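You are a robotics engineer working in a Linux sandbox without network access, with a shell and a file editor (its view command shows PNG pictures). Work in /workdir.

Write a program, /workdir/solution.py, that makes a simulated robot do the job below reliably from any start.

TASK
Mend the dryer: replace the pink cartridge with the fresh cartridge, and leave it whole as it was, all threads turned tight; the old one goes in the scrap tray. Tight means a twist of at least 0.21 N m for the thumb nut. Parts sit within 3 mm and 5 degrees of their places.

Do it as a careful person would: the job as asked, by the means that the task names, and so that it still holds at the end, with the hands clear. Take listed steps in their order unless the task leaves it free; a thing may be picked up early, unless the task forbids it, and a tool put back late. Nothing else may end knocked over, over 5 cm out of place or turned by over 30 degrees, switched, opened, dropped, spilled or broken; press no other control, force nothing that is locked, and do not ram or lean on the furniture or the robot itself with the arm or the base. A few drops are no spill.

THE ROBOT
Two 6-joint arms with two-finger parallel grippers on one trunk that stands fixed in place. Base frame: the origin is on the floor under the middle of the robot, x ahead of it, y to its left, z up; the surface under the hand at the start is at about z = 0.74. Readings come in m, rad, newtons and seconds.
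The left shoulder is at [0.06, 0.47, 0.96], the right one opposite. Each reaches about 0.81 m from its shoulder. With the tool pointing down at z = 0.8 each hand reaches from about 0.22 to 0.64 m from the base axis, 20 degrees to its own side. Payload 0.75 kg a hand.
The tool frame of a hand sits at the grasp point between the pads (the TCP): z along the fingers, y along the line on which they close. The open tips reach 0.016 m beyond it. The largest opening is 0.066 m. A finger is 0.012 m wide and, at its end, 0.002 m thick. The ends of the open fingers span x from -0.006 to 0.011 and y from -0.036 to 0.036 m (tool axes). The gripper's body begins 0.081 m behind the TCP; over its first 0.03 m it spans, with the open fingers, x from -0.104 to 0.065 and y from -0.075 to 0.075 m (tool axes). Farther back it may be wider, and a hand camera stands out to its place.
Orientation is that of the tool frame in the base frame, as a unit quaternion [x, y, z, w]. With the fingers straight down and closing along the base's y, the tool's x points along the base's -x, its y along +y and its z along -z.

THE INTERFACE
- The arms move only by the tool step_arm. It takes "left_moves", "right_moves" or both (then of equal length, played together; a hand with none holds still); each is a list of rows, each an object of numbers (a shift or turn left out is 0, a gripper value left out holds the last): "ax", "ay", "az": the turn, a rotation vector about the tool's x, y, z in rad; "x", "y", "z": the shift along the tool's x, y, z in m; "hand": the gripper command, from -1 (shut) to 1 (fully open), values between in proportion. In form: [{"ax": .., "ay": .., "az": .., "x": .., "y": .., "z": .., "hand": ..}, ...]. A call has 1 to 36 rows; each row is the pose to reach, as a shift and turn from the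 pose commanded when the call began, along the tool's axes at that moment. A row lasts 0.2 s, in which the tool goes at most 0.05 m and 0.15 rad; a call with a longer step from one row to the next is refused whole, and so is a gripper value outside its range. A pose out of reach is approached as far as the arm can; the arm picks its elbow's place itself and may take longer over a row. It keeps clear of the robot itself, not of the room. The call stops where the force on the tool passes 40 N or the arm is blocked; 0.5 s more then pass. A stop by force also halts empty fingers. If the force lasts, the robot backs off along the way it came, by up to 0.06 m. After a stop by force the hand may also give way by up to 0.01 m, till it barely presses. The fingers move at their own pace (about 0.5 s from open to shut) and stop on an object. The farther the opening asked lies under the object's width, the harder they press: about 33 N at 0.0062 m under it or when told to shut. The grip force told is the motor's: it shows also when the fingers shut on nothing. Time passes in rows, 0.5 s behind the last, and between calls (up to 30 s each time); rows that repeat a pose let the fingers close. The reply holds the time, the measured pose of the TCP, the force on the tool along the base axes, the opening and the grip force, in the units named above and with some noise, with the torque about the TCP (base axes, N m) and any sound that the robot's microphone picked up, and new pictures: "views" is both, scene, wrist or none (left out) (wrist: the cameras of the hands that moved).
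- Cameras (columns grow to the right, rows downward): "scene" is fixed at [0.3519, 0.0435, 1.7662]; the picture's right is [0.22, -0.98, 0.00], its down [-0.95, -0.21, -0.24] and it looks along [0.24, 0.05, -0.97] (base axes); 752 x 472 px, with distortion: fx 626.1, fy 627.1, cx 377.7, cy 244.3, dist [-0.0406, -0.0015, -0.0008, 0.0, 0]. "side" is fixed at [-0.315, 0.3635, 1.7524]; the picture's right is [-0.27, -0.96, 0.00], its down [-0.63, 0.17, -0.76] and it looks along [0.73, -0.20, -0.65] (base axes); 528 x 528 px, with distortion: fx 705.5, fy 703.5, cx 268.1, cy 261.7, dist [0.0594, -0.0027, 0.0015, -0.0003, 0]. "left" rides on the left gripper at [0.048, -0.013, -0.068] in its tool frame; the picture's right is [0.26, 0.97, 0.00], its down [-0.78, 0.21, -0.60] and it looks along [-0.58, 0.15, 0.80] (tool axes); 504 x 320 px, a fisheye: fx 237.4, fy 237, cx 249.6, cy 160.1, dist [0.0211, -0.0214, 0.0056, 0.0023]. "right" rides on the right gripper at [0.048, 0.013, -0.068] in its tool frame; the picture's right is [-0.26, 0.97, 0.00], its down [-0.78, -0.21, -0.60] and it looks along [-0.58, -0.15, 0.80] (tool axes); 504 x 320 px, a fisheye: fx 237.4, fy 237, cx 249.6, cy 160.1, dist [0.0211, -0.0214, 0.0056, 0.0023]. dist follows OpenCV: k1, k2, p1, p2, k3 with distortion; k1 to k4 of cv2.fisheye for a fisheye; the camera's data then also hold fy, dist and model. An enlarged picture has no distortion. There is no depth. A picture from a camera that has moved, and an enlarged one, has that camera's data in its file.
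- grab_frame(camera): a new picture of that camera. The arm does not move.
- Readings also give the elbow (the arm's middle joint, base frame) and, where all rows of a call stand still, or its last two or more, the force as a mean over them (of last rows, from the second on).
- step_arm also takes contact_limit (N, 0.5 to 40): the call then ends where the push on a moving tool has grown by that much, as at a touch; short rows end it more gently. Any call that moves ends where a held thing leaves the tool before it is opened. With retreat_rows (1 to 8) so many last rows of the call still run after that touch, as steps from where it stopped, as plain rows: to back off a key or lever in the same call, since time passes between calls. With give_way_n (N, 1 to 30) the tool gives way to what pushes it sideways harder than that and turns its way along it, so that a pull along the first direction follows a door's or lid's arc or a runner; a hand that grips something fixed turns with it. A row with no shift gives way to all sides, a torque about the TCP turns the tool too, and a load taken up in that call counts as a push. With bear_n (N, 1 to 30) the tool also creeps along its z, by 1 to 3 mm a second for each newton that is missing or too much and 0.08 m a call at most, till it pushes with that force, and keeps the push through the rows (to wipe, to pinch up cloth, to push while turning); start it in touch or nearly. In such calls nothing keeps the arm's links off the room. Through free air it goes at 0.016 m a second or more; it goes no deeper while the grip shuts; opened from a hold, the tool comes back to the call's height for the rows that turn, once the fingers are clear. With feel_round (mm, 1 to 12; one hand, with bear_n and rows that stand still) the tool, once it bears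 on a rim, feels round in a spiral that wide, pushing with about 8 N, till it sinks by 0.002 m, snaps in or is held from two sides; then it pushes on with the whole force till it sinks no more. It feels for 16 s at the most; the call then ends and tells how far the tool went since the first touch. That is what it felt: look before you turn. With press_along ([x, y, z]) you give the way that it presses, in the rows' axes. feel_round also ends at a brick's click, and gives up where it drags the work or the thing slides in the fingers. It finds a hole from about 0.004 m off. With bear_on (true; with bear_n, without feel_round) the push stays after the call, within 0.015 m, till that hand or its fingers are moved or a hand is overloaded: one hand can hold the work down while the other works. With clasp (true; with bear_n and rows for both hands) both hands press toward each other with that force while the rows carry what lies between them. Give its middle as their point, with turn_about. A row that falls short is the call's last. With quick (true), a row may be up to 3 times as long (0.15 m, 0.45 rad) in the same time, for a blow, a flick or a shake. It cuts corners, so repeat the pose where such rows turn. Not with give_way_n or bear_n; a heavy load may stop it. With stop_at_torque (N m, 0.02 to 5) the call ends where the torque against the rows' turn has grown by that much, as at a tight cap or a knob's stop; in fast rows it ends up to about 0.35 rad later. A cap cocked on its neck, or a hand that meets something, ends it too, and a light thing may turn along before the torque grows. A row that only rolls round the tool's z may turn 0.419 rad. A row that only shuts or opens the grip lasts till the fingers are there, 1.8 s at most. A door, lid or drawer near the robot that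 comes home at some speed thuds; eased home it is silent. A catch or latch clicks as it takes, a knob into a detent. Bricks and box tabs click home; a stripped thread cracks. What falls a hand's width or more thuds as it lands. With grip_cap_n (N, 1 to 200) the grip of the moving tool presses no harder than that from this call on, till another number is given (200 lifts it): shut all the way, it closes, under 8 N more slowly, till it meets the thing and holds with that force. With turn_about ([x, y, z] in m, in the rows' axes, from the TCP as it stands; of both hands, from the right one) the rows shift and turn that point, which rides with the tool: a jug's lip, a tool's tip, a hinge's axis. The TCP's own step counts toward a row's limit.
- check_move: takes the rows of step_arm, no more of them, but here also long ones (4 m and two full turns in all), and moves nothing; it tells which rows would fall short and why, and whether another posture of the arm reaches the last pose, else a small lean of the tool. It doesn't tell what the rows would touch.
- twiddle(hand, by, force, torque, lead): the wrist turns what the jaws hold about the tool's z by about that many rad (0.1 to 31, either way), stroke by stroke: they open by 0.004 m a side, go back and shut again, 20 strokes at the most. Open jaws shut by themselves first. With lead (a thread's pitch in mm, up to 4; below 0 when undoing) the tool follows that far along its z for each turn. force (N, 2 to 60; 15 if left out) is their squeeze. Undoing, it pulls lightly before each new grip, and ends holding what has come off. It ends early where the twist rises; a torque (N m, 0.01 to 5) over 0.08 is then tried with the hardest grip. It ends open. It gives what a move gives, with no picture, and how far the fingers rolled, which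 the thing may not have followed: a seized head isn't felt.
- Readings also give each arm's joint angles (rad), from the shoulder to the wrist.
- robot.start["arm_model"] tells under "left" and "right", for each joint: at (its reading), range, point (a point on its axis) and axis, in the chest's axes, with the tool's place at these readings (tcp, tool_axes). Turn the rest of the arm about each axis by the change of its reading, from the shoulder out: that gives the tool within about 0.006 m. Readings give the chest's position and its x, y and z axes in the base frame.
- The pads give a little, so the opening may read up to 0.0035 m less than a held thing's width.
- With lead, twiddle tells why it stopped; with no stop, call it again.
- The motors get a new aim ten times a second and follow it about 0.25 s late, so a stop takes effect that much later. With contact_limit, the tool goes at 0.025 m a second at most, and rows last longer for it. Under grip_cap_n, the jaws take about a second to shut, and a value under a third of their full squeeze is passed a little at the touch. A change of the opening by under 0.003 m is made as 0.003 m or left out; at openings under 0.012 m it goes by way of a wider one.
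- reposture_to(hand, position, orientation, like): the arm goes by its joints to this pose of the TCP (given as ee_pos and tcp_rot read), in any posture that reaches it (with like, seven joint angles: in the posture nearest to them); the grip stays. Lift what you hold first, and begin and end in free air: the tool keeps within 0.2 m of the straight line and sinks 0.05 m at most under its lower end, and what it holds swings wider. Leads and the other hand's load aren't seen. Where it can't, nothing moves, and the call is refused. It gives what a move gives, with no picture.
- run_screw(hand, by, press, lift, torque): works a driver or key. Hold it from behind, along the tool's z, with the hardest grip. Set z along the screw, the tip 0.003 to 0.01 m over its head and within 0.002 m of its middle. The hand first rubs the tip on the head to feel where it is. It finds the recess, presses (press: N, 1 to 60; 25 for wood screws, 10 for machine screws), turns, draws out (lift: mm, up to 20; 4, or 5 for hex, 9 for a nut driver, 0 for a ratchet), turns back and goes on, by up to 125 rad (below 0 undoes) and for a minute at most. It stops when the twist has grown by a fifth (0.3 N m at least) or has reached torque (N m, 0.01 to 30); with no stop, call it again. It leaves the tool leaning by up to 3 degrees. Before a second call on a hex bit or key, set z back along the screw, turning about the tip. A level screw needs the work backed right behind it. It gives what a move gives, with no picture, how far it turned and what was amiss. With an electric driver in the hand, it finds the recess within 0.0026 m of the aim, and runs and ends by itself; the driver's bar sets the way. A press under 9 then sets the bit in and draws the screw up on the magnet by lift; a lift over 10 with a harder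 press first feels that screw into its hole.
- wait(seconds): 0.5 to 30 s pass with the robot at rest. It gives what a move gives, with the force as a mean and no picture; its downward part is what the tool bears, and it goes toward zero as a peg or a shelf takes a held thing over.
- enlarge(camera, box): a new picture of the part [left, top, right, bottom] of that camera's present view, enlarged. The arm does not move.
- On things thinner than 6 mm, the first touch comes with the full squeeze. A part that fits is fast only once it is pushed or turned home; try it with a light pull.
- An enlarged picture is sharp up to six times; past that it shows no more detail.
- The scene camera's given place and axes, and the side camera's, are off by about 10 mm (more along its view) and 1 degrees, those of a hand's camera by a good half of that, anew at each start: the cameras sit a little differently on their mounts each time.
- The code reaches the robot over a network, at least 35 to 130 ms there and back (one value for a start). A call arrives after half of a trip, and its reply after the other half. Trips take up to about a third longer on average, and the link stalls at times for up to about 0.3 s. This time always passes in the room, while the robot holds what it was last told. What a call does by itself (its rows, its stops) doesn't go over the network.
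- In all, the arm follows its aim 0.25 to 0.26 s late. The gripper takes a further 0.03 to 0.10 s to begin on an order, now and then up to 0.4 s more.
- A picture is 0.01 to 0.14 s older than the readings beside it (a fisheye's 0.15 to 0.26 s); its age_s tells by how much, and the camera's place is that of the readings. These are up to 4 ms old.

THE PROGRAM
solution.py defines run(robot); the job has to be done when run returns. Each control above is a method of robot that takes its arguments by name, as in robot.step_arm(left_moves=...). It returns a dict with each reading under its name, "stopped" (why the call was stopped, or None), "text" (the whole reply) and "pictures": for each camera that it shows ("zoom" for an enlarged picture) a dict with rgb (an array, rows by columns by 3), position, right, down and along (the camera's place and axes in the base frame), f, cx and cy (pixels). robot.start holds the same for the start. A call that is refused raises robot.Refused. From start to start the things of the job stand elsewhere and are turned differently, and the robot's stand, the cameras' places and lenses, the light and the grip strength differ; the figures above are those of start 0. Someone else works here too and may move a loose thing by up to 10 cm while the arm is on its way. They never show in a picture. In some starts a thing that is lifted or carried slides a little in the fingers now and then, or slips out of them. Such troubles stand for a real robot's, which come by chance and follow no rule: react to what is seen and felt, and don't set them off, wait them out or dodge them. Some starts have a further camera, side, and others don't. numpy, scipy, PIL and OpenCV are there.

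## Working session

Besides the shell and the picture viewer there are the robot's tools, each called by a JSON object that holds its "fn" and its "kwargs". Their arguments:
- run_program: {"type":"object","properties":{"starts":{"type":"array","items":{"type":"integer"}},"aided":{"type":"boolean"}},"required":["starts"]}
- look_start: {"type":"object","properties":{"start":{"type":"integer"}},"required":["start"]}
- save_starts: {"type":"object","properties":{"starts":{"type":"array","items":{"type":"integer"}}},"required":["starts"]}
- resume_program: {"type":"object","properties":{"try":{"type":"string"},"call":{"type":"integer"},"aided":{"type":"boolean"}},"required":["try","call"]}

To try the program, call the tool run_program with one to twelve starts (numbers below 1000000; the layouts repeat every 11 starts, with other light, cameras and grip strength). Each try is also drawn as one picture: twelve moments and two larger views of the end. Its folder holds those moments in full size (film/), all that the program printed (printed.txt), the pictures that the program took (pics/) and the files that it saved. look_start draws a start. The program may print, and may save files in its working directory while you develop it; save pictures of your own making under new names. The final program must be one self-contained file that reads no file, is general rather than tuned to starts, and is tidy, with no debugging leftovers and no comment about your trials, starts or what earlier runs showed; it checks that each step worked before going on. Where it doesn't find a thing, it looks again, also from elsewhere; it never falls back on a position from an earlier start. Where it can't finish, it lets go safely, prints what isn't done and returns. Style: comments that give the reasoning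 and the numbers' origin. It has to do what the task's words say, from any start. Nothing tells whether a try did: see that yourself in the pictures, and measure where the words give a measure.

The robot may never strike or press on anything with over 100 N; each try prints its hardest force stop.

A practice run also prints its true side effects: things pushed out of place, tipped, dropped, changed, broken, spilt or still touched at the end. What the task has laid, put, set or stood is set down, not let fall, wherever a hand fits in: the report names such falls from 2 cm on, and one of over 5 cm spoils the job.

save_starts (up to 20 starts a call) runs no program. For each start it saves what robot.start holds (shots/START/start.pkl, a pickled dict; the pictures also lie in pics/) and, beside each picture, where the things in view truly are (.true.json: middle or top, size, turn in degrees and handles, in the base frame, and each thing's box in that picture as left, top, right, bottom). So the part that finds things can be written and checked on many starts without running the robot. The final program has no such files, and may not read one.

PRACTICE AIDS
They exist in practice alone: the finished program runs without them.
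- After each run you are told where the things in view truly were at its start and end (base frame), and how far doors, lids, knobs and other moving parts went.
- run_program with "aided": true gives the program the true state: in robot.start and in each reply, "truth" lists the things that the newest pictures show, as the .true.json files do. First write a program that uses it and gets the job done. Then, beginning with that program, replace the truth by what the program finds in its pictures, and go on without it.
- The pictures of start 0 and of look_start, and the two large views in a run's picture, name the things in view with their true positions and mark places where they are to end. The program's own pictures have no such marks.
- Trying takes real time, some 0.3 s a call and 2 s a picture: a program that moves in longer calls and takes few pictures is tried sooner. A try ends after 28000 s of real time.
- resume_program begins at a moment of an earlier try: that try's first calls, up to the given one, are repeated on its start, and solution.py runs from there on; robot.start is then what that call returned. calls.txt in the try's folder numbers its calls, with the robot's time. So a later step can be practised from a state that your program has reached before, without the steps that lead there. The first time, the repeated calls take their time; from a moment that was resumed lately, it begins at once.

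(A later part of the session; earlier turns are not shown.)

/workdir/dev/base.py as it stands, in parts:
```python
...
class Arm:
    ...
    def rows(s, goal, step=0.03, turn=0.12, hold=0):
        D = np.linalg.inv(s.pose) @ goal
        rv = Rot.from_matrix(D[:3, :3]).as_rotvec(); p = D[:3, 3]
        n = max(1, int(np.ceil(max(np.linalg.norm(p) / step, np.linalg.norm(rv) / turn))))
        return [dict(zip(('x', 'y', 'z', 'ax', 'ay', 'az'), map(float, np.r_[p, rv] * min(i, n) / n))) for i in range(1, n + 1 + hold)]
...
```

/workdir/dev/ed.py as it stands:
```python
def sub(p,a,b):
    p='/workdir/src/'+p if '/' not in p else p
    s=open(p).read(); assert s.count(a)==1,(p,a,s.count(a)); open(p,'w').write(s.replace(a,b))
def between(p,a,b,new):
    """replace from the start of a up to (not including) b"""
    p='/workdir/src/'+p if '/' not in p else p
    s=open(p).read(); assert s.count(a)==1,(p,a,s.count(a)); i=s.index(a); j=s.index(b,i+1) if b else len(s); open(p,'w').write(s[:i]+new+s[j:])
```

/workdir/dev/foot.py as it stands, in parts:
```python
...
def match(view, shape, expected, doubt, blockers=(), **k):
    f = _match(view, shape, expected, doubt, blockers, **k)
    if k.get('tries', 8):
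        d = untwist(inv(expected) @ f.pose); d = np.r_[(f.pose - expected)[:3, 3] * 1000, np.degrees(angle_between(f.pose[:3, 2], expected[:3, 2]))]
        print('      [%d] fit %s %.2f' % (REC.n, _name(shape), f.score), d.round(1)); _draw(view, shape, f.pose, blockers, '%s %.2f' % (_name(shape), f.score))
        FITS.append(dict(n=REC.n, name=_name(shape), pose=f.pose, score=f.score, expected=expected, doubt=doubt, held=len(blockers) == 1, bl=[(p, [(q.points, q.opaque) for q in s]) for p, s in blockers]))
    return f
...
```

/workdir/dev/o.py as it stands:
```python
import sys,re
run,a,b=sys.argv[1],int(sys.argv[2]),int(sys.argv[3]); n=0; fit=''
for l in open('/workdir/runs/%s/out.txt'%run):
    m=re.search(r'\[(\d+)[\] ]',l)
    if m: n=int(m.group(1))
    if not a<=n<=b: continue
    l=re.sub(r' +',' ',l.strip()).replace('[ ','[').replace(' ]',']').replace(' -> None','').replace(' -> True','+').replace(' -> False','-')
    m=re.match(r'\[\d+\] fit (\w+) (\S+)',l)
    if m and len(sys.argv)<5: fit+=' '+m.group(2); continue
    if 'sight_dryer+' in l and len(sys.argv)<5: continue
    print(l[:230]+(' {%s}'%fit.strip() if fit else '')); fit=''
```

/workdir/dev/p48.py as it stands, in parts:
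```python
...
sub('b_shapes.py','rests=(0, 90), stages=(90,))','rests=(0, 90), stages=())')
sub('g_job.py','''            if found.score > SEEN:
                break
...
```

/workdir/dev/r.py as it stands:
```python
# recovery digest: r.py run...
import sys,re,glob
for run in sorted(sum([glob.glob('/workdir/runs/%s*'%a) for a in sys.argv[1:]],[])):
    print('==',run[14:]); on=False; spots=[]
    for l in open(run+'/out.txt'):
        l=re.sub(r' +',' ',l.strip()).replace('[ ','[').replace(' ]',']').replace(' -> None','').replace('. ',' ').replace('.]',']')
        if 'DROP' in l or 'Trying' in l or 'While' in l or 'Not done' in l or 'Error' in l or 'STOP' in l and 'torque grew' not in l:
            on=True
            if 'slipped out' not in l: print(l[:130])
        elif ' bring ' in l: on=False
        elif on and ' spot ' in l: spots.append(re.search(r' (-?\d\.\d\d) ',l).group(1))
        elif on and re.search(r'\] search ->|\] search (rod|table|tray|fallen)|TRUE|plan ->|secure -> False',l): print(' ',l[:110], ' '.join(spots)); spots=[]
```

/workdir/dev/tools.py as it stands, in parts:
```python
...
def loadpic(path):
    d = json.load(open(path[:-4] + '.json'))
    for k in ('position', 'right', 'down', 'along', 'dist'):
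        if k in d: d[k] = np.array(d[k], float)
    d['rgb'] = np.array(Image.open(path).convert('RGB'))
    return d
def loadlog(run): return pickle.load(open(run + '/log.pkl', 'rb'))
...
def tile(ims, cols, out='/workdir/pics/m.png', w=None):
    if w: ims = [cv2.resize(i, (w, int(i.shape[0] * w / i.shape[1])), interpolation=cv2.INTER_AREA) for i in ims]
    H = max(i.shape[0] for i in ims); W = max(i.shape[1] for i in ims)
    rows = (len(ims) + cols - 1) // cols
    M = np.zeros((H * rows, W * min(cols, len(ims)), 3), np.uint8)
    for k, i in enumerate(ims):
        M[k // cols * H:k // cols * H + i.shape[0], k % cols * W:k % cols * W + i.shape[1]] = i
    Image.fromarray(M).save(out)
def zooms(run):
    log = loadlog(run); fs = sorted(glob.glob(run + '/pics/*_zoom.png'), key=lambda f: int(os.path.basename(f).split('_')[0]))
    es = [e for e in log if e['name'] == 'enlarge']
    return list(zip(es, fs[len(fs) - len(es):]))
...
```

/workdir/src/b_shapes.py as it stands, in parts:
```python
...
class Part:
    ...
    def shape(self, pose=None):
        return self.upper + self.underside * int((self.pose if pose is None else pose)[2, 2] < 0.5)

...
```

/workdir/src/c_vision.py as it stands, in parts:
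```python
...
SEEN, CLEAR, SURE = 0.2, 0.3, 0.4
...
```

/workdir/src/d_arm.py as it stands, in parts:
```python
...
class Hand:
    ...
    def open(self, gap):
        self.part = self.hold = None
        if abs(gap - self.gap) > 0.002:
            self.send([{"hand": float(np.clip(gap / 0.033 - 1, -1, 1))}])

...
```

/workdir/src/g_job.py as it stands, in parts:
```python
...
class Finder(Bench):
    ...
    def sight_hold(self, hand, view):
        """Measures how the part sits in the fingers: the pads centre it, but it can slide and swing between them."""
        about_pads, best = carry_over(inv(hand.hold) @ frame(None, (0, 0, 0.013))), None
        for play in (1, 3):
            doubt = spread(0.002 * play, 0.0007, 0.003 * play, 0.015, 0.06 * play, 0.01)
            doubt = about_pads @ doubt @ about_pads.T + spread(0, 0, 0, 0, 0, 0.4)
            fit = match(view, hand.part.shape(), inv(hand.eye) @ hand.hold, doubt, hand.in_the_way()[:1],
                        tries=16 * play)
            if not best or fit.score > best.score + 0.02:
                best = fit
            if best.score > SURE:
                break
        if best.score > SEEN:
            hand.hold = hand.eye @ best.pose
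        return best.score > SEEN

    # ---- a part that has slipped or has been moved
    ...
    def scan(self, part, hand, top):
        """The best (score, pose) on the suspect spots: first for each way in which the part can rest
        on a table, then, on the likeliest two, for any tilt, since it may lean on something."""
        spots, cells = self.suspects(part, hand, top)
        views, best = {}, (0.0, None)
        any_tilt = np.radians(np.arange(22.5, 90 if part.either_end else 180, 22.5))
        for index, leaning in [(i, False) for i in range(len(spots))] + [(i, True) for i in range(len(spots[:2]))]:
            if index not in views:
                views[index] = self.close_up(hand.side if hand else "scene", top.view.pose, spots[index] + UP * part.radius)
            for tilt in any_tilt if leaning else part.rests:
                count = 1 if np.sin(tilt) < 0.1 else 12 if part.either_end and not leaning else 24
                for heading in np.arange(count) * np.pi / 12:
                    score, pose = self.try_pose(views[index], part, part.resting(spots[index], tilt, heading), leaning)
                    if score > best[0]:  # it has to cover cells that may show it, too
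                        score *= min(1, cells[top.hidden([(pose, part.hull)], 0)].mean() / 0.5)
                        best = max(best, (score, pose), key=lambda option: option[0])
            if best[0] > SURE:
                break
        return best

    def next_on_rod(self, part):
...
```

```bash
cd /workdir/dev && python3 o.py 028_start3 60 86 | cut -c1-170; cat > t48.py <<'E'
from tools import *
Z={e['n']:f for e,f in zooms('/workdir/runs/028_start3') if e['kw']['camera']=='scene' and e['kw']['box'][2]-e['kw']['box'][0]>700}
print(list(Z)); k=list(Z); im=[loadpic(Z[n])['rgb'] for n in k]
d=lambda a,b:(abs(a.astype(int)-b)*4).clip(0,255).astype(np.uint8)
tile([im[2],d(im[2],im[0]),im[3],d(im[3],im[2])],2,w=600)
E
python3 t48.py
```

```text
[64] comes_away- foot [-0.3 -0.3 141.4] tilt [0.6 -0.3]
[70] comes_away- foot [-0.5 -0.1 141.9] tilt [0.7 -0.1]
[76] comes_away+ foot [0.4 -1.3 149.1] tilt [1. -0.]
[79] sight_hold+ pinch [-1.2 -0.6 12.7] tilt [23.5 -0.1] gap 30.8 {0.04 0.49}
[79 t125] set_down L table[600. 280. 740.]
[83] DROP ('nut', 'table') foot [602. 278. 26.] off rod 164
Trying again: the nut slipped out
[85 t152] get_clear L nut
[3, 9, 90, 115, 157, 205]
```

View /workdir/pics/m.png

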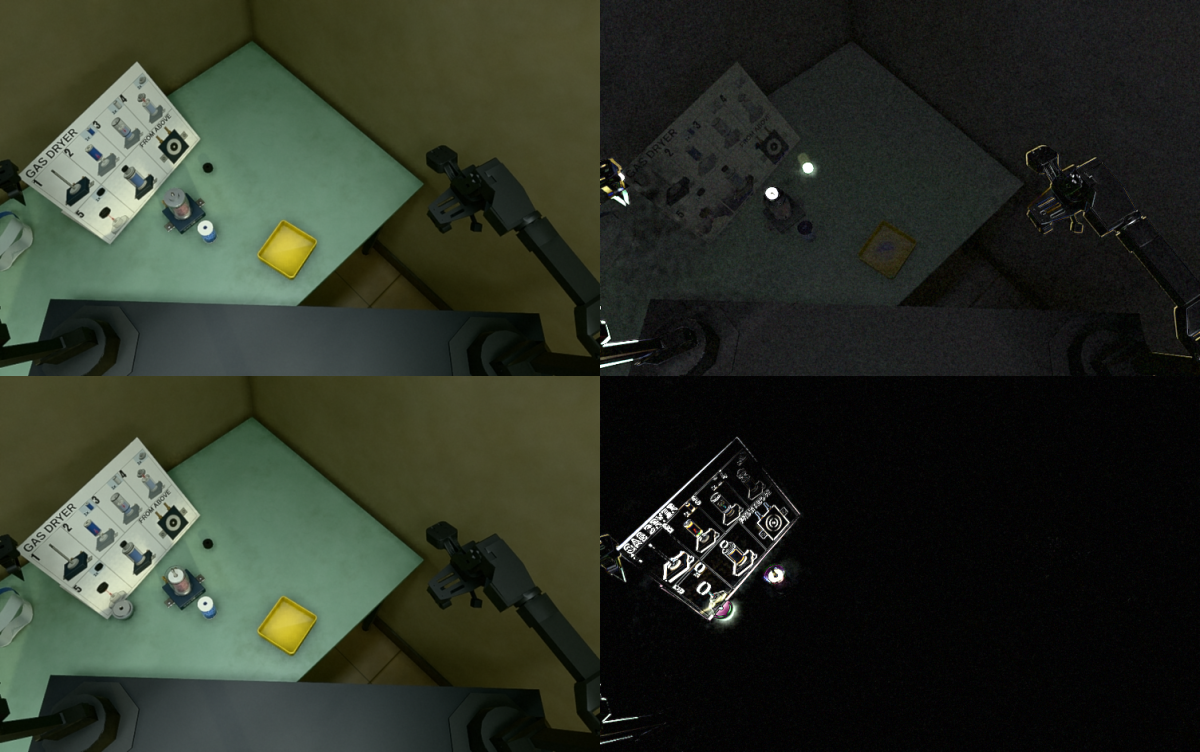

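```bash
cd /workdir/dev && python3 - <<'E'
from ed import *
sub('g_job.py','''            if index not in views:
''','''            if best[0] > (CLEAR + 0.05 if leaning else SURE):
                break
            if index not in views:
''')
sub('g_job.py','''            if best[0] > SURE:
                break
        return best
''','''        return best
''')
E
./mk.sh drop.py
```

```text
(no output)
```

{"fn": "run_program", "kwargs": {"starts": [3,7,9,10], "aided": true}}

```text
start 3: the program ran to its end; ended at 1064 s after 657 calls; force stops 3, the hardest at 43 N; side effects: none; picture: runs/029_start3/film.png
truly, at the start (base frame, m): fresh cartridge middle [0.384, 0.252, 0.777], turned -173.0 degrees; clear jacket middle [0.45, 0.334, 0.809], turned -45.0 degrees; dryer lid middle [0.45, 0.334, 0.862], turned -45.0 degrees; thumb nut middle [0.45, 0.334, 0.884], turned -45.0 degrees; pink cartridge middle [0.45, 0.334, 0.808], turned -45.0 degrees; gel tray top [0.346, 0.027, 0.744], turned -31.0 degrees; leaflet middle [0.581, 0.511, 0.873], turned -30.0 degrees
truly, at the end (base frame, m): fresh cartridge middle [0.45, 0.334, 0.808], turned -159.0 degrees; clear jacket middle [0.451, 0.334, 0.809], turned 30.0 degrees; dryer lid middle [0.451, 0.334, 0.862], turned -71.0 degrees; thumb nut middle [0.345, 0.441, 0.756], turned 3.0 degrees; pink cartridge middle [0.35, 0.029, 0.781], turned -98.0 degrees; gel tray top [0.346, 0.027, 0.744], turned -31.0 degrees; leaflet middle [0.582, 0.512, 0.873], turned -30.0 degrees; scrap tray middle [0.346, 0.027, 0.757], turned -31.0 degrees; safety goggles middle [0.344, 0.836, 0.777], turned -30.0 degrees
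Trying again: the lid slipped out
Trying again: the jacket slipped out
Trying again: the lid slipped out
Trying again: the nut slipped out
Trying again: the fingers did not close on the nut
Trying again: the left arm was stopped: stopped in row 2 (left hand): the force on the tool passed its limit at 43 N (the readings are from after the stop); the commanded pose is now the measured one
Trying again: the fingers did not close on the nut
Not done: harness: too many searches
cpu 271

start 7: the program ran to its end; ended at 1150 s after 665 calls; force stops 0; side effects: none; picture: runs/029_start7/film.png
truly, at the start (base frame, m): fresh cartridge middle [0.597, 0.191, 0.777], turned -87.0 degrees; clear jacket middle [0.556, 0.299, 0.809], turned -45.0 degrees; dryer lid middle [0.556, 0.299, 0.862], turned -45.0 degrees; thumb nut middle [0.556, 0.299, 0.884], turned -45.0 degrees; pink cartridge middle [0.556, 0.299, 0.808], turned -45.0 degrees; gel tray top [0.467, -0.019, 0.744], turned -71.0 degrees; scrap tray middle [0.467, -0.019, 0.757], turned -71.0 degrees
truly, at the end (base frame, m): fresh cartridge middle [0.557, 0.299, 0.808], turned -110.0 degrees; clear jacket middle [0.557, 0.299, 0.809], turned -47.0 degrees; dryer lid middle [0.557, 0.299, 0.862], turned -133.0 degrees; thumb nut middle [0.556, 0.299, 0.884], turned -138.0 degrees; pink cartridge middle [0.457, -0.013, 0.781], turned -76.0 degrees; gel tray top [0.466, -0.019, 0.744], turned -71.0 degrees; safety goggles middle [0.45, 0.801, 0.777], turned -30.0 degrees
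Trying again: the lid slipped out
Trying again: the fresh cartridge slipped out
Trying again: the jacket slipped out
Trying again: the lid slipped out
Trying again: the nut slipped out
cpu 329

start 9: the program ran to its end; ended at 1244 s after 774 calls; force stops 0; side effects: dryer lid was dropped, not set down; dryer spent was dropped, not set down; dryer jacket was dropped, not set down; dryer fresh was dropped, not set down; picture: runs/029_start9/film.png
truly, at the start (base frame, m): fresh cartridge middle [0.525, 0.191, 0.777], turned 134.0 degrees; clear jacket middle [0.486, 0.299, 0.809], turned -45.0 degrees; dryer lid middle [0.486, 0.299, 0.862], turned -45.0 degrees; thumb nut middle [0.486, 0.299, 0.884], turned -45.0 degrees; pink cartridge middle [0.486, 0.299, 0.808], turned -45.0 degrees; gel tray top [0.437, -0.027, 0.744], turned -74.0 degrees; scrap tray middle [0.437, -0.027, 0.757], turned -74.0 degrees; leaflet middle [0.673, 0.457, 0.873], turned -41.0 degrees; safety goggles middle [0.38, 0.801, 0.777], turned -30.0 degrees
truly, at the end (base frame, m): fresh cartridge middle [0.486, 0.3, 0.808], turned 161.0 degrees; clear jacket middle [0.486, 0.299, 0.809], turned -93.0 degrees; dryer lid middle [0.486, 0.3, 0.862], turned -132.0 degrees; thumb nut middle [0.486, 0.299, 0.884], turned -151.0 degrees; pink cartridge middle [0.432, -0.024, 0.781], turned -11.0 degrees; gel tray top [0.437, -0.027, 0.744], turned -74.0 degrees; safety goggles middle [0.38, 0.801, 0.777], turned -30.0 degrees
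Trying again: the jacket slipped out
Trying again: the pink cartridge slipped out
Trying again: the fresh cartridge slipped out
Trying again: the lid slipped out
Trying again: the nut slipped out
Trying again: the fingers did not close on the nut
Trying again: the nut sits too crooked in the fingers for its place
cpu 275

start 10: the program ran to its end; ended at 1088 s after 592 calls; force stops 1, the hardest at 41 N; side effects: dryer jacket was dropped, not set down; dryer lid was dropped, not set down; picture: runs/029_start10/film.png
truly, at the start (base frame, m): fresh cartridge middle [0.641, 0.179, 0.777], turned 68.0 degrees; clear jacket middle [0.521, 0.264, 0.809], turned -45.0 degrees; dryer lid middle [0.521, 0.264, 0.862], turned -45.0 degrees; thumb nut middle [0.521, 0.264, 0.884], turned -45.0 degrees; pink cartridge middle [0.521, 0.264, 0.808], turned -45.0 degrees; gel tray top [0.381, 0.04, 0.744], turned -20.0 degrees; scrap tray middle [0.381, 0.04, 0.757], turned -20.0 degrees; leaflet middle [0.653, 0.459, 0.873], turned -56.0 degrees; safety goggles middle [0.415, 0.766, 0.777], turned -30.0 degrees
truly, at the end (base frame, m): fresh cartridge middle [0.521, 0.264, 0.808], turned 117.0 degrees; clear jacket middle [0.181, 0.99, 0.768], turned -69.0 degrees; dryer lid middle [0.393, 0.27, 0.754], turned 26.0 degrees; thumb nut middle [0.472, 0.377, 0.748], turned 127.0 degrees; pink cartridge middle [0.365, 0.059, 0.781], turned -94.0 degrees; gel tray top [0.379, 0.034, 0.744], turned -18.0 degrees; scrap tray middle [0.379, 0.034, 0.757], turned -18.0 degrees; safety goggles middle [0.415, 0.766, 0.777], turned -30.0 degrees; leaflet middle [0.653, 0.459, 0.873], turned -56.0 degrees
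Trying again: the fresh cartridge slipped out
Trying again: the jacket slipped out
Trying again: the right arm was stopped: stopped in row 2 (right hand): the force on the tool passed its limit at 41 N (the readings are from after the stop); the commanded pose is now the measured one
Trying again: the jacket is not where it was
Trying again: the fingers did not close on the jacket
Trying again: the jacket is not where it was
Trying again: the jacket is not where it was
Not done: harness: too many searches
cpu 393
```

```bash
cd /workdir/dev; python3 r.py 029 | cut -c1-140
```

```text
== 029_start10
[135] DROP ('lid', 'table') foot [471 276 191] off rod 52
  [142] search -> True fallen [351 248 754] tilt 180 (9s) 0.65
  [143] TRUE [348 253 754] tilt 180 
  [143] plan -> Leg(10.41 left lean -122 fallen[380 286.7 765.7]) (4s) 
  [185] search -> True table [395 265 754] tilt 0 (8s) 0.55
  [186] TRUE [393 270 754] tilt 0 
[211] DROP ('jacket', 'table') foot [434 329 211] off rod 111
  [221] search -> False fallen [251 440 768] tilt 90 LEANING (12s) 0.36 0.11 0.20 0.33 0.06 0.33
  [222] TRUE [246 450 768] tilt 90 
  [222] plan -> Leg(3.96 left lean -48 table[340 440 740]) (11s) 
[277] DROP ('pink', 'tray') foot [511 226 186] off rod 36
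  [289] search -> False rod [521 260 809] tilt 0 (37s) 0.16 0.18 0.13 0.16 0.06 0.26
  [290] TRUE [521 263 808] tilt 0 
  [290] plan -> Leg(0.10 left lean 0 tray[382.3 31.4 744]) 
[383] DROP ('fresh', 'rod') foot [521 140 54] off rod 120
  [391] search -> True table [524 142 778] tilt 0 (10s) 0.68
  [392] TRUE [523 144 777] tilt 0 
  [392] plan -> Leg(0.10 left lean 0 rod[521.3 260.3 771]) 
[474] DROP ('jacket', 'rod') foot [445 394 181] off rod 154
  [486] search -> False tray [389 -2 768] tilt 90 LEANING (10s) 0.08 0.04 0.24 0.30 0.37 0.11
  [487] TRUE [181 990 768] tilt 90 
  [487] plan -> Leg(9.54 right lean 90 fallen[495 -160 767.8]) (8s) 
  [493] plan -> Leg(12.05 right lean 70 fallen[585 -160 767.8]) (7s) 
[512] STOP stopped in row 2 (right hand): the force on the tool passed its limit at 41 N (the readings are from after the stop); t
Trying again: the right arm was stopped: stopped in row 2 (right hand): the force on the tool passed its limit at 41 N (the readin
  [522] search -> False tray [377 65 768] tilt 90 LEANING (11s) 0.40 0.35 0.04 0.29 0.09 0.25
  [523] TRUE [181 990 768] tilt 90 
  [523] plan -> Leg(6.25 left lean -90 fallen[315 480 767.8]) (11s) 
Trying again: the jacket is not where it was
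  [543] search -> False tray [388 1 768] tilt 90 LEANING (19s) 0.34 0.36 0.11 0.10 0.29 0.25
  [544] TRUE [181 990 768] tilt 90 
  [544] plan -> Leg(9.38 right lean 90 fallen[495 -160 767.8]) (7s) 
Trying again: the fingers did not close on the jacket
  [567] search -> False tray [390 1 768] tilt 90 LEANING (16s) 0.15 0.39 0.11 0.29 0.07 0.11
  [568] TRUE [181 990 768] tilt 90 
  [568] plan -> Leg(10.51 right lean 90 fallen[495 -160 767.8]) (7s) 
  [572] plan -> Leg(12.81 right lean -70 fallen[540 -205 767.8]) (7s) 
Trying again: the jacket is not where it was
  [586] search -> False tray [387 -1 768] tilt 90 LEANING (10s) 0.10 0.38 0.12 0.29 0.08 0.11
  [587] TRUE [181 990 768] tilt 90 
  [587] plan -> Leg(28.11 right lean -55 table[300 200 740]) (19s) 
Trying again: the jacket is not where it was
Not done: harness: too many searches
== 029_start3
[95] DROP ('nut', 'table') foot [602 281 24] off rod 163
  [103] search -> True table [597 280 748] tilt 0 (11s) 0.57
  [104] TRUE [604 281 748] tilt 0 
[121] DROP ('lid', 'table') foot [422 372 185] off rod 46
  [128] search -> True table [373 486 754] tilt 0 (11s) 0.45
  [129] TRUE [375 488 754] tilt 0 
[278] DROP ('jacket', 'rod') foot [543 155 90] off rod 203
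  [286] search -> True table [541 157 785] tilt 0 (3s) 0.45
  [287] TRUE [547 156 785] tilt 0 
  [287] plan -> Leg(0.05 left lean 0 rod[447.4 333.9 764]) 
[363] DROP ('lid', 'rod') foot [376 486 159] off rod 168
  [371] search -> True table [369 489 754] tilt 0 LEANING (10s) 0.44
  [372] TRUE [370 492 754] tilt 0 
  [372] plan -> Leg(0.51 left lean 0 rod[447.4 333.9 848]) 
[439] DROP ('nut', 'rod') foot [446 336 160] off rod 3
  [448] search -> True fallen [327 376 748] tilt 180 (7s) 0.33 0.00 0.56
  [449] TRUE [329 377 748] tilt 180 
  [449] plan -> Leg(4.36 left lean -130 fallen[340 432 757.3]) (8s) 
[468] STOP stopped in row 1 (left hand): the force on the tool passed its limit at 40 N (the readings are from after the stop); th
Trying again: the fingers did not close on the nut
  [474] search -> True fallen [331 385 748] tilt 180 (3s) 0.55
  [475] TRUE [332 387 748] tilt 180 
  [475] plan -> Leg(4.50 left lean -130 fallen[340 432 757.3]) (7s) 
  [520] search -> True fallen [343 441 756] tilt 90 (11s) 0.44
  [521] TRUE [345 440 755] tilt 90 
  [521] plan -> Leg(4.53 left lean 55 fallen[334.3 440 749.2]) (10s) 
[563] STOP stopped in row 2 (left hand): the force on the tool passed its limit at 43 N (the readings are from after the stop); th
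Trying again: the left arm was stopped: stopped in row 2 (left hand): the force on the tool passed its limit at 43 N (the readings
  [591] search -> True fallen [350 477 748] tilt 180 (11s) 0.54
  [592] TRUE [351 479 748] tilt 180 
  [592] plan -> Leg(11.70 left lean -130 fallen[340 432 757.3]) (8s) 
[608] STOP stopped in row 1 (left hand): the force on the tool passed its limit at 40 N (the readings are from after the stop); th
Trying again: the fingers did not close on the nut
  [614] search -> True fallen [351 479 748] tilt 180 (4s) 0.53
  [615] TRUE [352 482 748] tilt 180 
  [615] plan -> Leg(11.02 left lean -130 fallen[340 432 757.3]) (8s) 
Not done: harness: too many searches
== 029_start7
[116] DROP ('lid', 'table') foot [381 381 166] off rod 192
  [126] search -> False fallen [398 382 760] tilt 136 (78s) 0.21 0.10 0.19 0.18
  [127] TRUE [401 381 759] tilt 138 
  [127] plan -> Leg(3.29 left lean 105 fallen[386.7 360 765.7]) (5s) 
  [168] search -> True table [378 345 754] tilt 0 (16s) 0.44
  [169] TRUE [381 344 754] tilt 0 
[261] DROP ('fresh', 'rod') foot [597 195 61] off rod 114
  [274] search -> False fallen [608 189 782] tilt 22 LEANING (36s) 0.00 0.55 0.00 0.00 0.00 0.00
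  [275] TRUE [597 191 777] tilt 0 
  [275] plan -> Leg(1.03 left lean 0 rod[555.8 301.2 771]) 
  [280] plan -> Leg(0.47 left lean 10 rod[555.8 301.2 771]) 
[356] DROP ('jacket', 'rod') foot [470 245 186] off rod 103
  [363] search -> True table [449 227 785] tilt 0 0.47
  [364] TRUE [450 227 785] tilt 0 
  [364] plan -> Leg(0.06 left lean 0 rod[555.8 301.2 764]) 
[442] DROP ('lid', 'rod') foot [382 349 111] off rod 181
  [449] search -> True table [387 351 754] tilt 0 (9s) 0.44
  [450] TRUE [389 350 754] tilt 0 
  [450] plan -> Leg(0.07 left lean 0 rod[555.8 301.2 848]) 
[521] DROP ('nut', 'rod') foot [501 440 55] off rod 149
  [528] search -> True table [498 439 748] tilt 0 0.65
  [529] TRUE [499 437 748] tilt 0 
  [529] plan -> Leg(0.06 left lean 0 rod[555.8 301.2 875.5]) 
== 029_start9
[155] DROP ('jacket', 'table') foot [384 341 193] off rod 113
  [164] search -> False fallen [410 263 768] tilt 90 (28s) 0.31 0.31 0.27
  [165] TRUE [407 264 768] tilt 90 
  [165] plan -> Leg(11.92 left lean 48 table[340 360 740]) (7s) 
[215] DROP ('pink', 'tray') foot [490 264 170] off rod 36
  [222] search -> True fallen [492 182 796] tilt 90 LEANING 0.44
  [223] TRUE [497 192 759] tilt 90 
  [223] plan -> Leg(2.69 left lean 48 tray[433.5 -24.7 744]) (7s) 
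[281] DROP ('fresh', 'rod') foot [549 229 163] off rod 93
  [294] search -> False table [541 207 778] tilt 0 (21s) 0.35 0.00 0.00 0.00 0.00 0.00
  [295] TRUE [540 205 777] tilt 0 
  [295] plan -> Leg(0.06 left lean 0 rod[489.1 299.4 771]) 
[444] DROP ('lid', 'rod') foot [429 270 186] off rod 67
  [451] search -> True table [407 259 754] tilt 0 (9s) 0.51
  [452] TRUE [404 258 754] tilt 0 
  [452] plan -> Leg(4.42 left lean 5 rod[489.1 299.4 848]) 
[522] DROP ('nut', 'rod') foot [472 404 161] off rod 106
  [529] search -> True fallen [455 437 748] tilt 180 (3s) 0.44
  [530] TRUE [447 436 748] tilt 0 
  [530] plan -> Leg(9.49 left lean -130 fallen[374.4 494.4 757.3]) (5s) 
Trying again: the fingers did not close on the nut
  [555] search -> True fallen [465 425 748] tilt 180 (4s) 0.43
  [556] TRUE [457 424 748] tilt 0 
  [556] plan -> Leg(9.92 left lean -130 fallen[374.4 494.4 757.3]) (6s) 
Trying again: the nut sits too crooked in the fingers for its place
  [601] search -> True fallen [377 506 756] tilt 90 (10s) 0.55
  [602] TRUE [368 507 756] tilt 90 
  [602] plan -> Leg(4.34 left lean -42 table[360 480 740]) (6s) 
  [642] plan -> Leg(0.07 left lean 0 rod[489.1 299.4 875.5]) 
```

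```bash
cd /workdir/dev && python3 o.py 029_start3 449 612 | cut -c1-175 | grep -v "get_clear\|spot\|TRUE"; cat > fl.py <<'E'
# fl.py run a b: readings per call
from tools import *
import sys
from scipy.spatial.transform import Rotation
for e in loadlog('/workdir/runs/'+sys.argv[1]):
    if int(sys.argv[2])<=e['n']<=int(sys.argv[3]) and e['name']=='step_arm':
        s='left' if 'left_moves' in e['kw'] else 'right'; r=e['rep']; rows=e['kw'][s+'_moves']; R=Rotation.from_quat(r[s+'_tcp_rot']).as_matrix()
        print(e['n'],s[0],len(rows),{k:round(v*1e3,1) for k,v in rows[-1].items() if k in('x','y','z','hand')},(np.array(r[s+'_ee_pos'])*1e3).round(1),'F',r[s+'_ft_force'],'gap %.1f'%(r[s+'_finger_gap']*1e3),'xz %.2f yz %.2f'%(R[2,0],R[2,1]),'STOP'*bool(r['stopped']))
E
python3 fl.py 029_start3 453 470
```

```text
[449] plan -> Leg(4.36 left lean -130 fallen[340. 432. 757.3]) (8s)
[449 t673] pick nut left lean -130
[454] sight_part nut [-125.2 45.1 15.9] tilt 180.0 err [0.4 -2.4 4.4 1.3 0.6 1.4] {0.56}
[460] sight_part nut [-125.1 44.8 15.9] tilt 180.0 err [-1. 0.3 3.3 1.3 0.6 1.5] {0.75}
[468] STOP stopped in row 1 (left hand): the force on the tool passed its limit at 40 N (the readings are from after the stop); the commanded pose is now the measured one
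Trying again: the fingers did not close on the nut
[470 t715] search nut
[474] search+ fallen [331. 385. 748.] tilt 180 (3s)
[475] plan -> Leg(4.50 left lean -130 fallen[340. 432. 757.3]) (7s)
[475 t722] pick nut left lean -130
[479] sight_part nut [-119.3 52.8 16.] tilt 180.0 err [2.1 -3.7 4.2 1.2 0.6 1.2] {0.55}
[484] sight_part nut [-119.2 52.6 16.] tilt 180.0 err [1.3 -1.1 3.1 1.2 0.6 1.3] {0.75}
[495] sight_hold+ pinch [2.3 0.2 12.3] tilt [46. 0.3] gap 30.8 {0.78}
[495 t757] set_down L fallen[340. 432. 757.3]
[500] sight_hold+ pinch [1.9 0.1 13.2] tilt [45.8 0.3] gap 30.8 {0.75}
[503] lower+ foot [-107.6 96.9 30.8] tilt [0.2 57.1] dz lat
[513] lower- foot [-103.1 97.7 12.6] tilt [0.5 57.1] dz 4.5 4.5 3.7 2.2 0.5 0.9 0.7 0.6 0.3 0.4 lat 1.2 1.2 1.1 0.1 1.0 1.4 2.5 3.1 4.1 4.2
[516 t794] search nut
[520] search+ fallen [343. 441. 756.] tilt 90 (11s)
[521] plan -> Leg(4.53 left lean 55 fallen[334.3 440. 749.2]) (10s)
[521 t809] pick nut left lean 55
[525] sight_part nut [-105.7 115.2 16.] tilt 90.1 err [2.7 -1.3 6. -0.5 0.3 1.5] {0.63}
[531] sight_part nut [-105.6 115.3 16.2] tilt 90.2 err [1.7 -1.7 3.7 -1.5 -0.2 1.2] {0.53}
[542] sight_hold+ pinch [1.1 0.5 16.3] tilt [-47.8 -0.6] gap 30.8 {0.61}
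[542 t856] set_down L fallen[334.3 440. 749.2]
[546] sight_hold+ pinch [0.5 0.4 17.4] tilt [-47.6 -0.3] gap 30.8 {0.51}
[550] lower+ foot [-114. 105.6 22.1] tilt [40.8 -0.3] dz 2.5 lat 0.3
[563] STOP stopped in row 2 (left hand): the force on the tool passed its limit at 43 N (the readings are from after the stop); the commanded pose is now the measured one
Trying again: the left arm was stopped: stopped in row 2 (left hand): the force on the tool passed its limit at 43 N (the readings are from after the stop); the commanded pose
[566] sight_hold+ pinch [1.1 0.5 13.1] tilt [-30.8 -0.8] gap 30.8 {0.25 0.43}
[566 t890] set_down L table[340. 480. 740.]
[570] sight_hold+ pinch [1.5 0.6 11.5] tilt [-28.9 -1.5] gap 30.8 {0.45}
[574] lower+ foot [-106.2 146.7 14.] tilt [-0.1 0.2] dz 2.1 lat 1.6
[582] lower- foot [-105.9 146. 2.3] tilt [-1.9 -0.5] dz 3.3 3.1 2.6 2.3 0.2 0.1 0.1 0.1 lat 1.4 2.2 0.7 1.6 1.5 1.6 1.6 1.6
[587] sight_part nut [-104.7 144.8 -0.3] tilt 0.0 err [-3.6 1.3 7.1 -1.5 -0.2 1.5] {0.48}
[587 t920] search nut
[591] search+ fallen [350. 477. 748.] tilt 180 (11s)
[592] plan -> Leg(11.70 left lean -130 fallen[340. 432. 757.3]) (8s)
[592 t934] pick nut left lean -130
[596] sight_part nut [-99.8 145.7 16.] tilt 180.0 err [3.2 -3.7 4.4 1.2 0.6 1.1] {0.55}
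[600] sight_part nut [-99.8 145.5 16.] tilt 180.0 err [3.1 -0.8 3.1 1.2 0.6 1.1] {0.74}
[608] STOP stopped in row 1 (left hand): the force on the tool passed its limit at 40 N (the readings are from after the stop); the commanded pose is now the measured one
Trying again: the fingers did not close on the nut
[610 t978] search nut
455 l 5 {'x': -0.3, 'y': 12.8, 'z': 39.7} [318.  346.4 776.8] F [0.0, -1.3, 3.2] gap 45.6 xz -0.75 yz -0.01 
456 l 2 {'x': 1.4, 'y': -2.9, 'z': -3.5} [319.6 345.7 776.1] F [-4.3, 4.3, 2.6] gap 45.6 xz -0.76 yz -0.01 
457 l 2 {'x': -0.8, 'y': -0.3, 'z': -4.5} [319.6 345.2 778.1] F [-2.2, 3.0, 0.1] gap 45.6 xz -0.76 yz -0.01 
458 l 5 {'x': -1.6, 'y': 5.4, 'z': 44.6} [320.1 369.9 756.1] F [-0.2, -9.1, 14.7] gap 45.6 xz -0.75 yz -0.01 
461 l 2 {'x': 1.1, 'y': -6.7, 'z': -1.7} [320.5 369.5 755.9] F [-10.4, -2.1, 16.9] gap 46.4 xz -0.76 yz -0.00 
462 l 2 {'x': 0.1, 'y': -2.7, 'z': 1.0} [320.8 369.4 755.8] F [-12.4, -2.9, 16.5] gap 46.7 xz -0.76 yz 0.00 
463 l 2 {'x': -0.2, 'y': -1.9, 'z': 1.3} [321.  369.4 755.7] F [-14.1, -4.5, 20.1] gap 47.1 xz -0.76 yz 0.00 
464 l 2 {'x': -0.3, 'y': -1.7, 'z': 1.3} [321.3 369.3 755.6] F [-16.1, -5.0, 20.2] gap 47.1 xz -0.76 yz 0.01 
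465 l 2 {'x': -0.4, 'y': -1.4, 'z': 1.3} [321.5 369.3 755.6] F [-16.3, -6.4, 21.2] gap 47.5 xz -0.76 yz 0.01 
466 l 2 {'x': -0.4, 'y': -1.2, 'z': 1.2} [321.7 369.3 755.4] F [-20.0, -6.4, 24.8] gap 47.9 xz -0.76 yz 0.01 
467 l 2 {'x': -0.5, 'y': -1.0, 'z': 1.1} [322.  369.3 755.3] F [-20.1, -7.5, 25.4] gap 47.9 xz -0.76 yz 0.01 
468 l 1 {'hand': -1000.0} [325.4 374.  755.6] F [4.6, 0.6, -0.9] gap 37.6 xz -0.77 yz 0.01 STOP
469 l 1 {'hand': 378.8} [324.  372.3 755.5] F [4.4, -1.1, 0.0] gap 45.2 xz -0.77 yz 0.01 
470 l 6 {'x': -32.9, 'y': 2.8, 'z': -25.6} [319.6 372.5 792.8] F [3.1, -2.8, -5.7] gap 45.6 xz -0.77 yz 0.02 
```

```bash
cd /workdir/dev && python3 fl.py 029_start3 549 563; cat > t49.py <<'E'
from tools import *
ims=[]
for run,ns in (('029_start9',(529,555,601)),('029_start3',(448,520,591,103)),('029_start7',(528,))):
    Z={e['n']:f for e,f in zooms('/workdir/runs/'+run)}
    for n in ns:
        im=loadpic(Z[n])['rgb']; c=np.array(im.shape[:2])//2; ims.append(cv2.resize(im[c[0]-100:c[0]+100,c[1]-100:c[1]+100],None,fx=1.5,fy=1.5))
tile(ims,4)
E
python3 t49.py
```

```text
549 l 2 {'x': 1.1, 'y': 3.1, 'z': 5.7} [339.9 445.2 788.4] F [-0.3, 0.2, 2.6] gap 30.8 xz -0.22 yz -0.18 
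550 l 2 {'x': -3.8, 'y': -0.7, 'z': 1.7} [339.4 444.7 785.9] F [-5.1, 1.8, 2.1] gap 30.8 xz -0.22 yz -0.18 
551 l 2 {'x': -0.6, 'y': 2.9, 'z': 2.8} [339.8 444.5 782.6] F [-5.2, -0.9, 3.0] gap 30.8 xz -0.21 yz -0.18 
552 l 2 {'x': -0.4, 'y': 2.0, 'z': 2.9} [341.2 444.7 780.8] F [-3.7, -1.5, 2.5] gap 30.8 xz -0.21 yz -0.18 
553 l 2 {'x': 7.8, 'y': -0.4, 'z': 3.8} [340.  445.3 777.2] F [1.7, -1.3, 2.5] gap 30.8 xz -0.23 yz -0.18 
554 l 2 {'x': -4.6, 'y': -0.3, 'z': 2.7} [341.2 446.  774.1] F [-4.9, 0.1, 1.1] gap 30.8 xz -0.22 yz -0.18 
555 l 2 {'x': 6.2, 'y': -1.3, 'z': 3.8} [339.8 446.  771.2] F [1.2, 0.8, 3.0] gap 30.8 xz -0.23 yz -0.18 
556 l 2 {'x': -4.6, 'y': 1.1, 'z': 2.4} [340.1 446.  767.6] F [-5.0, 0.6, 1.4] gap 30.8 xz -0.22 yz -0.18 
557 l 2 {'x': -0.1, 'y': 3.0, 'z': 2.7} [341.7 445.6 766.1] F [-6.0, 0.6, 10.0] gap 30.8 xz -0.22 yz -0.19 
558 l 2 {'x': 8.1, 'y': -0.8, 'z': 3.4} [343.2 445.6 765.6] F [-0.8, 0.5, 15.7] gap 30.8 xz -0.24 yz -0.18 
559 l 2 {'x': 2.4, 'y': -2.1, 'z': 1.9} [343.  445.6 765.2] F [-1.4, 0.9, 17.6] gap 30.8 xz -0.25 yz -0.18 
560 l 2 {'x': 2.5, 'y': -0.4, 'z': 1.5} [342.  445.5 763.4] F [-0.6, 1.2, 16.4] gap 30.8 xz -0.25 yz -0.18 
561 l 2 {'x': 2.2, 'y': -0.0, 'z': 2.6} [340.3 445.2 761.2] F [-3.7, 2.1, 21.9] gap 30.8 xz -0.25 yz -0.18 
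562 l 2 {'x': 1.0, 'y': 0.4, 'z': 2.8} [340.1 445.5 761. ] F [-9.6, 2.9, 31.6] gap 30.8 xz -0.26 yz -0.18 
563 l 2 {'x': 1.9, 'y': -0.2, 'z': 1.9} [339.6 445.5 761.2] F [-4.2, -1.2, 5.3] gap 30.8 xz -0.26 yz -0.18 STOP
```

View /workdir/pics/m.png

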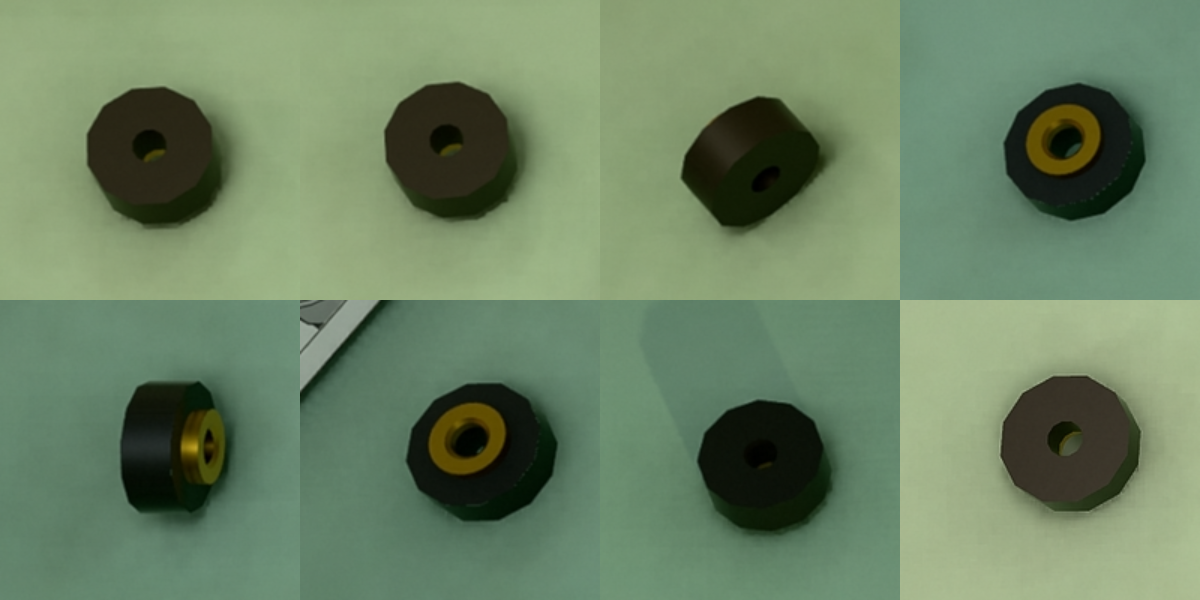

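```bash
cd /workdir/dev && cat > t50.py <<'E'
from tools import *
import sys,re
free=[];end=[];picks=[]
for run in sorted(sum([glob.glob('/workdir/runs/%s*'%a) for a in sys.argv[1:]],[])):
    log={e['n']:e for e in loadlog(run)}
    def F(n):
        e=log[n]; s='left' if 'left_moves' in e['kw'] else 'right'; return e['rep'][s+'_ft_force'][2]
    for l in open(run+'/out.txt'):
        m=re.match(r'\s*\[(\d+)\] lower -> (\w+) .* dz (.*) lat',l)
        if m:
            n=int(m.group(1)); dz=[float(v) for v in m.group(3).split()]
            if len(dz)<3: continue
            f=np.array([F(k) for k in range(n-len(dz),n+1) if log[k]['name']=='step_arm'])
            if m.group(2)=='True': free.append((round((f[1:]-f[0]).max(),1),round(f.max(),1),run[14:]+':%d'%n))
            elif len(dz)>5: end.append((round((f[1:-4]-f[0]).max(),1),f[:-4].max(),f[-3]-f[0],f[-1]-f[0],f[-1],run[14:]+':%d'%n))
    # the look at the grasp: last step before a wait that precedes a shut within 9 calls
    N=sorted(log)
    for n in N[:-12]:
        if log[n]['name']=='wait' and log[n-1]['name']=='step_arm' and log[n-2]['name']=='step_arm':
            later=[log[k] for k in range(n+2,n+11)]
            for e in later:
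                rows=e['kw'].get('left_moves') or e['kw'].get('right_moves') or [{}]
                if e['name']!='step_arm': break
                if rows[0].get('hand')==-1: picks.append((round(F(n-1),1),round(F(e['n']-1),1),run[14:]+':%d'%n)); break
free.sort(); print(len(free),free[-6:]); print('abs',sorted(f[1] for f in free)[-8:])
E=np.array([e[:5] for e in end]); print(len(E)); print(np.percentile(E,[0,5,25,50,75,95,100],axis=0).round(1)); print(sorted(end)[-6:])
picks.sort(); print(len(picks),picks[-14:]); print(np.percentile([p[:2] for p in picks],[5,50,95],axis=0))
E
python3 t50.py 025 027 029 | sed 's/np.float64//g; s/_start/\//g'
```

```text
Traceback (most recent call last):
  File "/workdir/dev/t50.py", line 24, in <module>
    if rows[0].get('hand')==-1: picks.append((round(F(n-1),1),round(F(e['n']-1),1),run[14:]+':%d'%n)); break
                                                                    ~^^^^^^^^^^
  File "/workdir/dev/t50.py", line 7, in F
    e=log[n]; s='left' if 'left_moves' in e['kw'] else 'right'; return e['rep'][s+'_ft_force'][2]
                                                                       ~~~~~~~~^^^^^^^^^^^^^^^
KeyError: 'right_ft_force'
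```

```bash
cd /workdir/dev && sed -i "s/        e=log\[n\]; s='left'/        while log[n]['name']!='step_arm': n-=1\n        e=log[n]; s='left'/" t50.py && python3 t50.py 025 027 029 | sed 's/np.float64//g; s/_start/\//g'
```

```text
Traceback (most recent call last):
  File "/workdir/dev/t50.py", line 21, in <module>
    later=[log[k] for k in range(n+2,n+11)]
           ~~~^^^
KeyError: 253
```

```bash
cd /workdir/dev && sed -i "s/for k in range(n+2,n+11)\]/for k in range(n+2,n+11) if k in log]/; s/if log\[n\]\['name'\]=='wait' and/if n-1 in log and n-2 in log and log[n]['name']=='wait' and/" t50.py && python3 t50.py 025 027 029 | sed 's/np.float64//g; s/_start/\//g'; python3 - <<'E'
import sys; sys.path.insert(0,'/workdir/dev')
from tools import *
for r in glob.glob('/workdir/runs/02[579]*'):
    N=[e['n'] for e in loadlog(r)]; miss=sorted(set(range(N[-1]))-set(N))
    if miss: print(r,miss)
E
grep -n -i refus /workdir/runs/02[579]*/out.txt | cut -c1-250
```

```text
47 [((3.1), (0.5), '025/7:204'), ((3.1), (2.9), '025/10:243'), ((3.3), (1.7), '025/10:209'), ((3.9), (3.3), '025/3:304'), ((4.4), (3.2), '025/8:211'), ((5.4), (2.6), '025/3:190')]
abs [(3.2), (3.3), (3.7), (3.7), (3.8), (4.1), (4.2), (5.3)]
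101
[[-3.1 -1.   0.9 -1.   1.6]
 [-1.3  0.9  1.8  2.9  4.8]
 [ 0.   2.6  4.8  7.   8.5]
 [ 1.2  3.1  7.3 10.2 12.2]
 [ 2.7  4.3 10.6 14.  15.9]
 [ 6.3  8.2 15.6 23.4 25.1]
 [18.5 20.5 20.5 30.3 33.9]]
[((6.3), (7.0), (11.600000000000001), (13.8), (14.5), '025/8:174'), ((6.5), (8.3), (12.1), (15.899999999999999), (17.7), '027/12:148'), ((6.8), (6.1), (15.6), (11.299999999999999), (10.6), '029/7:494'), ((10.0), (5.2), (14.2), (16.2), (11.4), '025/3:100'), ((15.0), (18.6), (14.799999999999999), (20.799999999999997), (24.4), '029/3:513'), ((18.5), (20.5), (19.5), (23.7), (25.7), '029/3:654')]
219 [(3.8, 0.4, '025/3:174'), (3.8, 1.3, '029/10:375'), (3.9, -1.5, '025/8:187'), (4.0, -0.8, '027/13:119'), (4.1, 1.0, '029/3:207'), (4.1, 2.0, '029/9:565'), (4.1, 2.7, '027/16:298'), (4.1, 3.7, '029/10:155'), (4.3, 1.8, '027/13:445'), (7.3, 13.0, '029/3:483'), (7.9, 7.0, '029/3:624'), (10.3, -4.6, '029/3:530'), (12.7, 26.1, '029/3:599'), (14.7, 25.4, '029/3:459')]
[[-5.31 -3.8 ]
 [ 2.1  -0.2 ]
 [ 3.91  3.21]]
/workdir/runs/025_start9 [253]
/workdir/runs/025_start9/out.txt:164:Trying again: a move of the left arm was refused: row 1 steps farther than a row can; nothing moved
```

```bash
cd /workdir/dev && ls ../runs/029_start10/film | tr '\n' ' '; python3 - <<'E'
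from tools import *
fs=sorted(glob.glob('/workdir/runs/029_start10/pics/000_*.png')); print(fs)
ims=[loadpic(f)['rgb'] for f in fs if 'side' in f or 'scene' in f]
if len(ims)<2: ims.append(loadpic('/workdir/start0/pics/000_side.png')['rgb'])
tile(ims,2)
E
```

```text
00_0s.png 01_54s.png 02_89s.png 03_147s.png 04_211s.png 05_331s.png 06_443s.png 07_656s.png 08_736s.png 09_865s.png 10_984s.png 11_1088s.png ['/workdir/runs/029_start10/pics/000_left.png', '/workdir/runs/029_start10/pics/000_right.png', '/workdir/runs/029_start10/pics/000_scene.png', '/workdir/runs/029_start10/pics/000_side.png']
```

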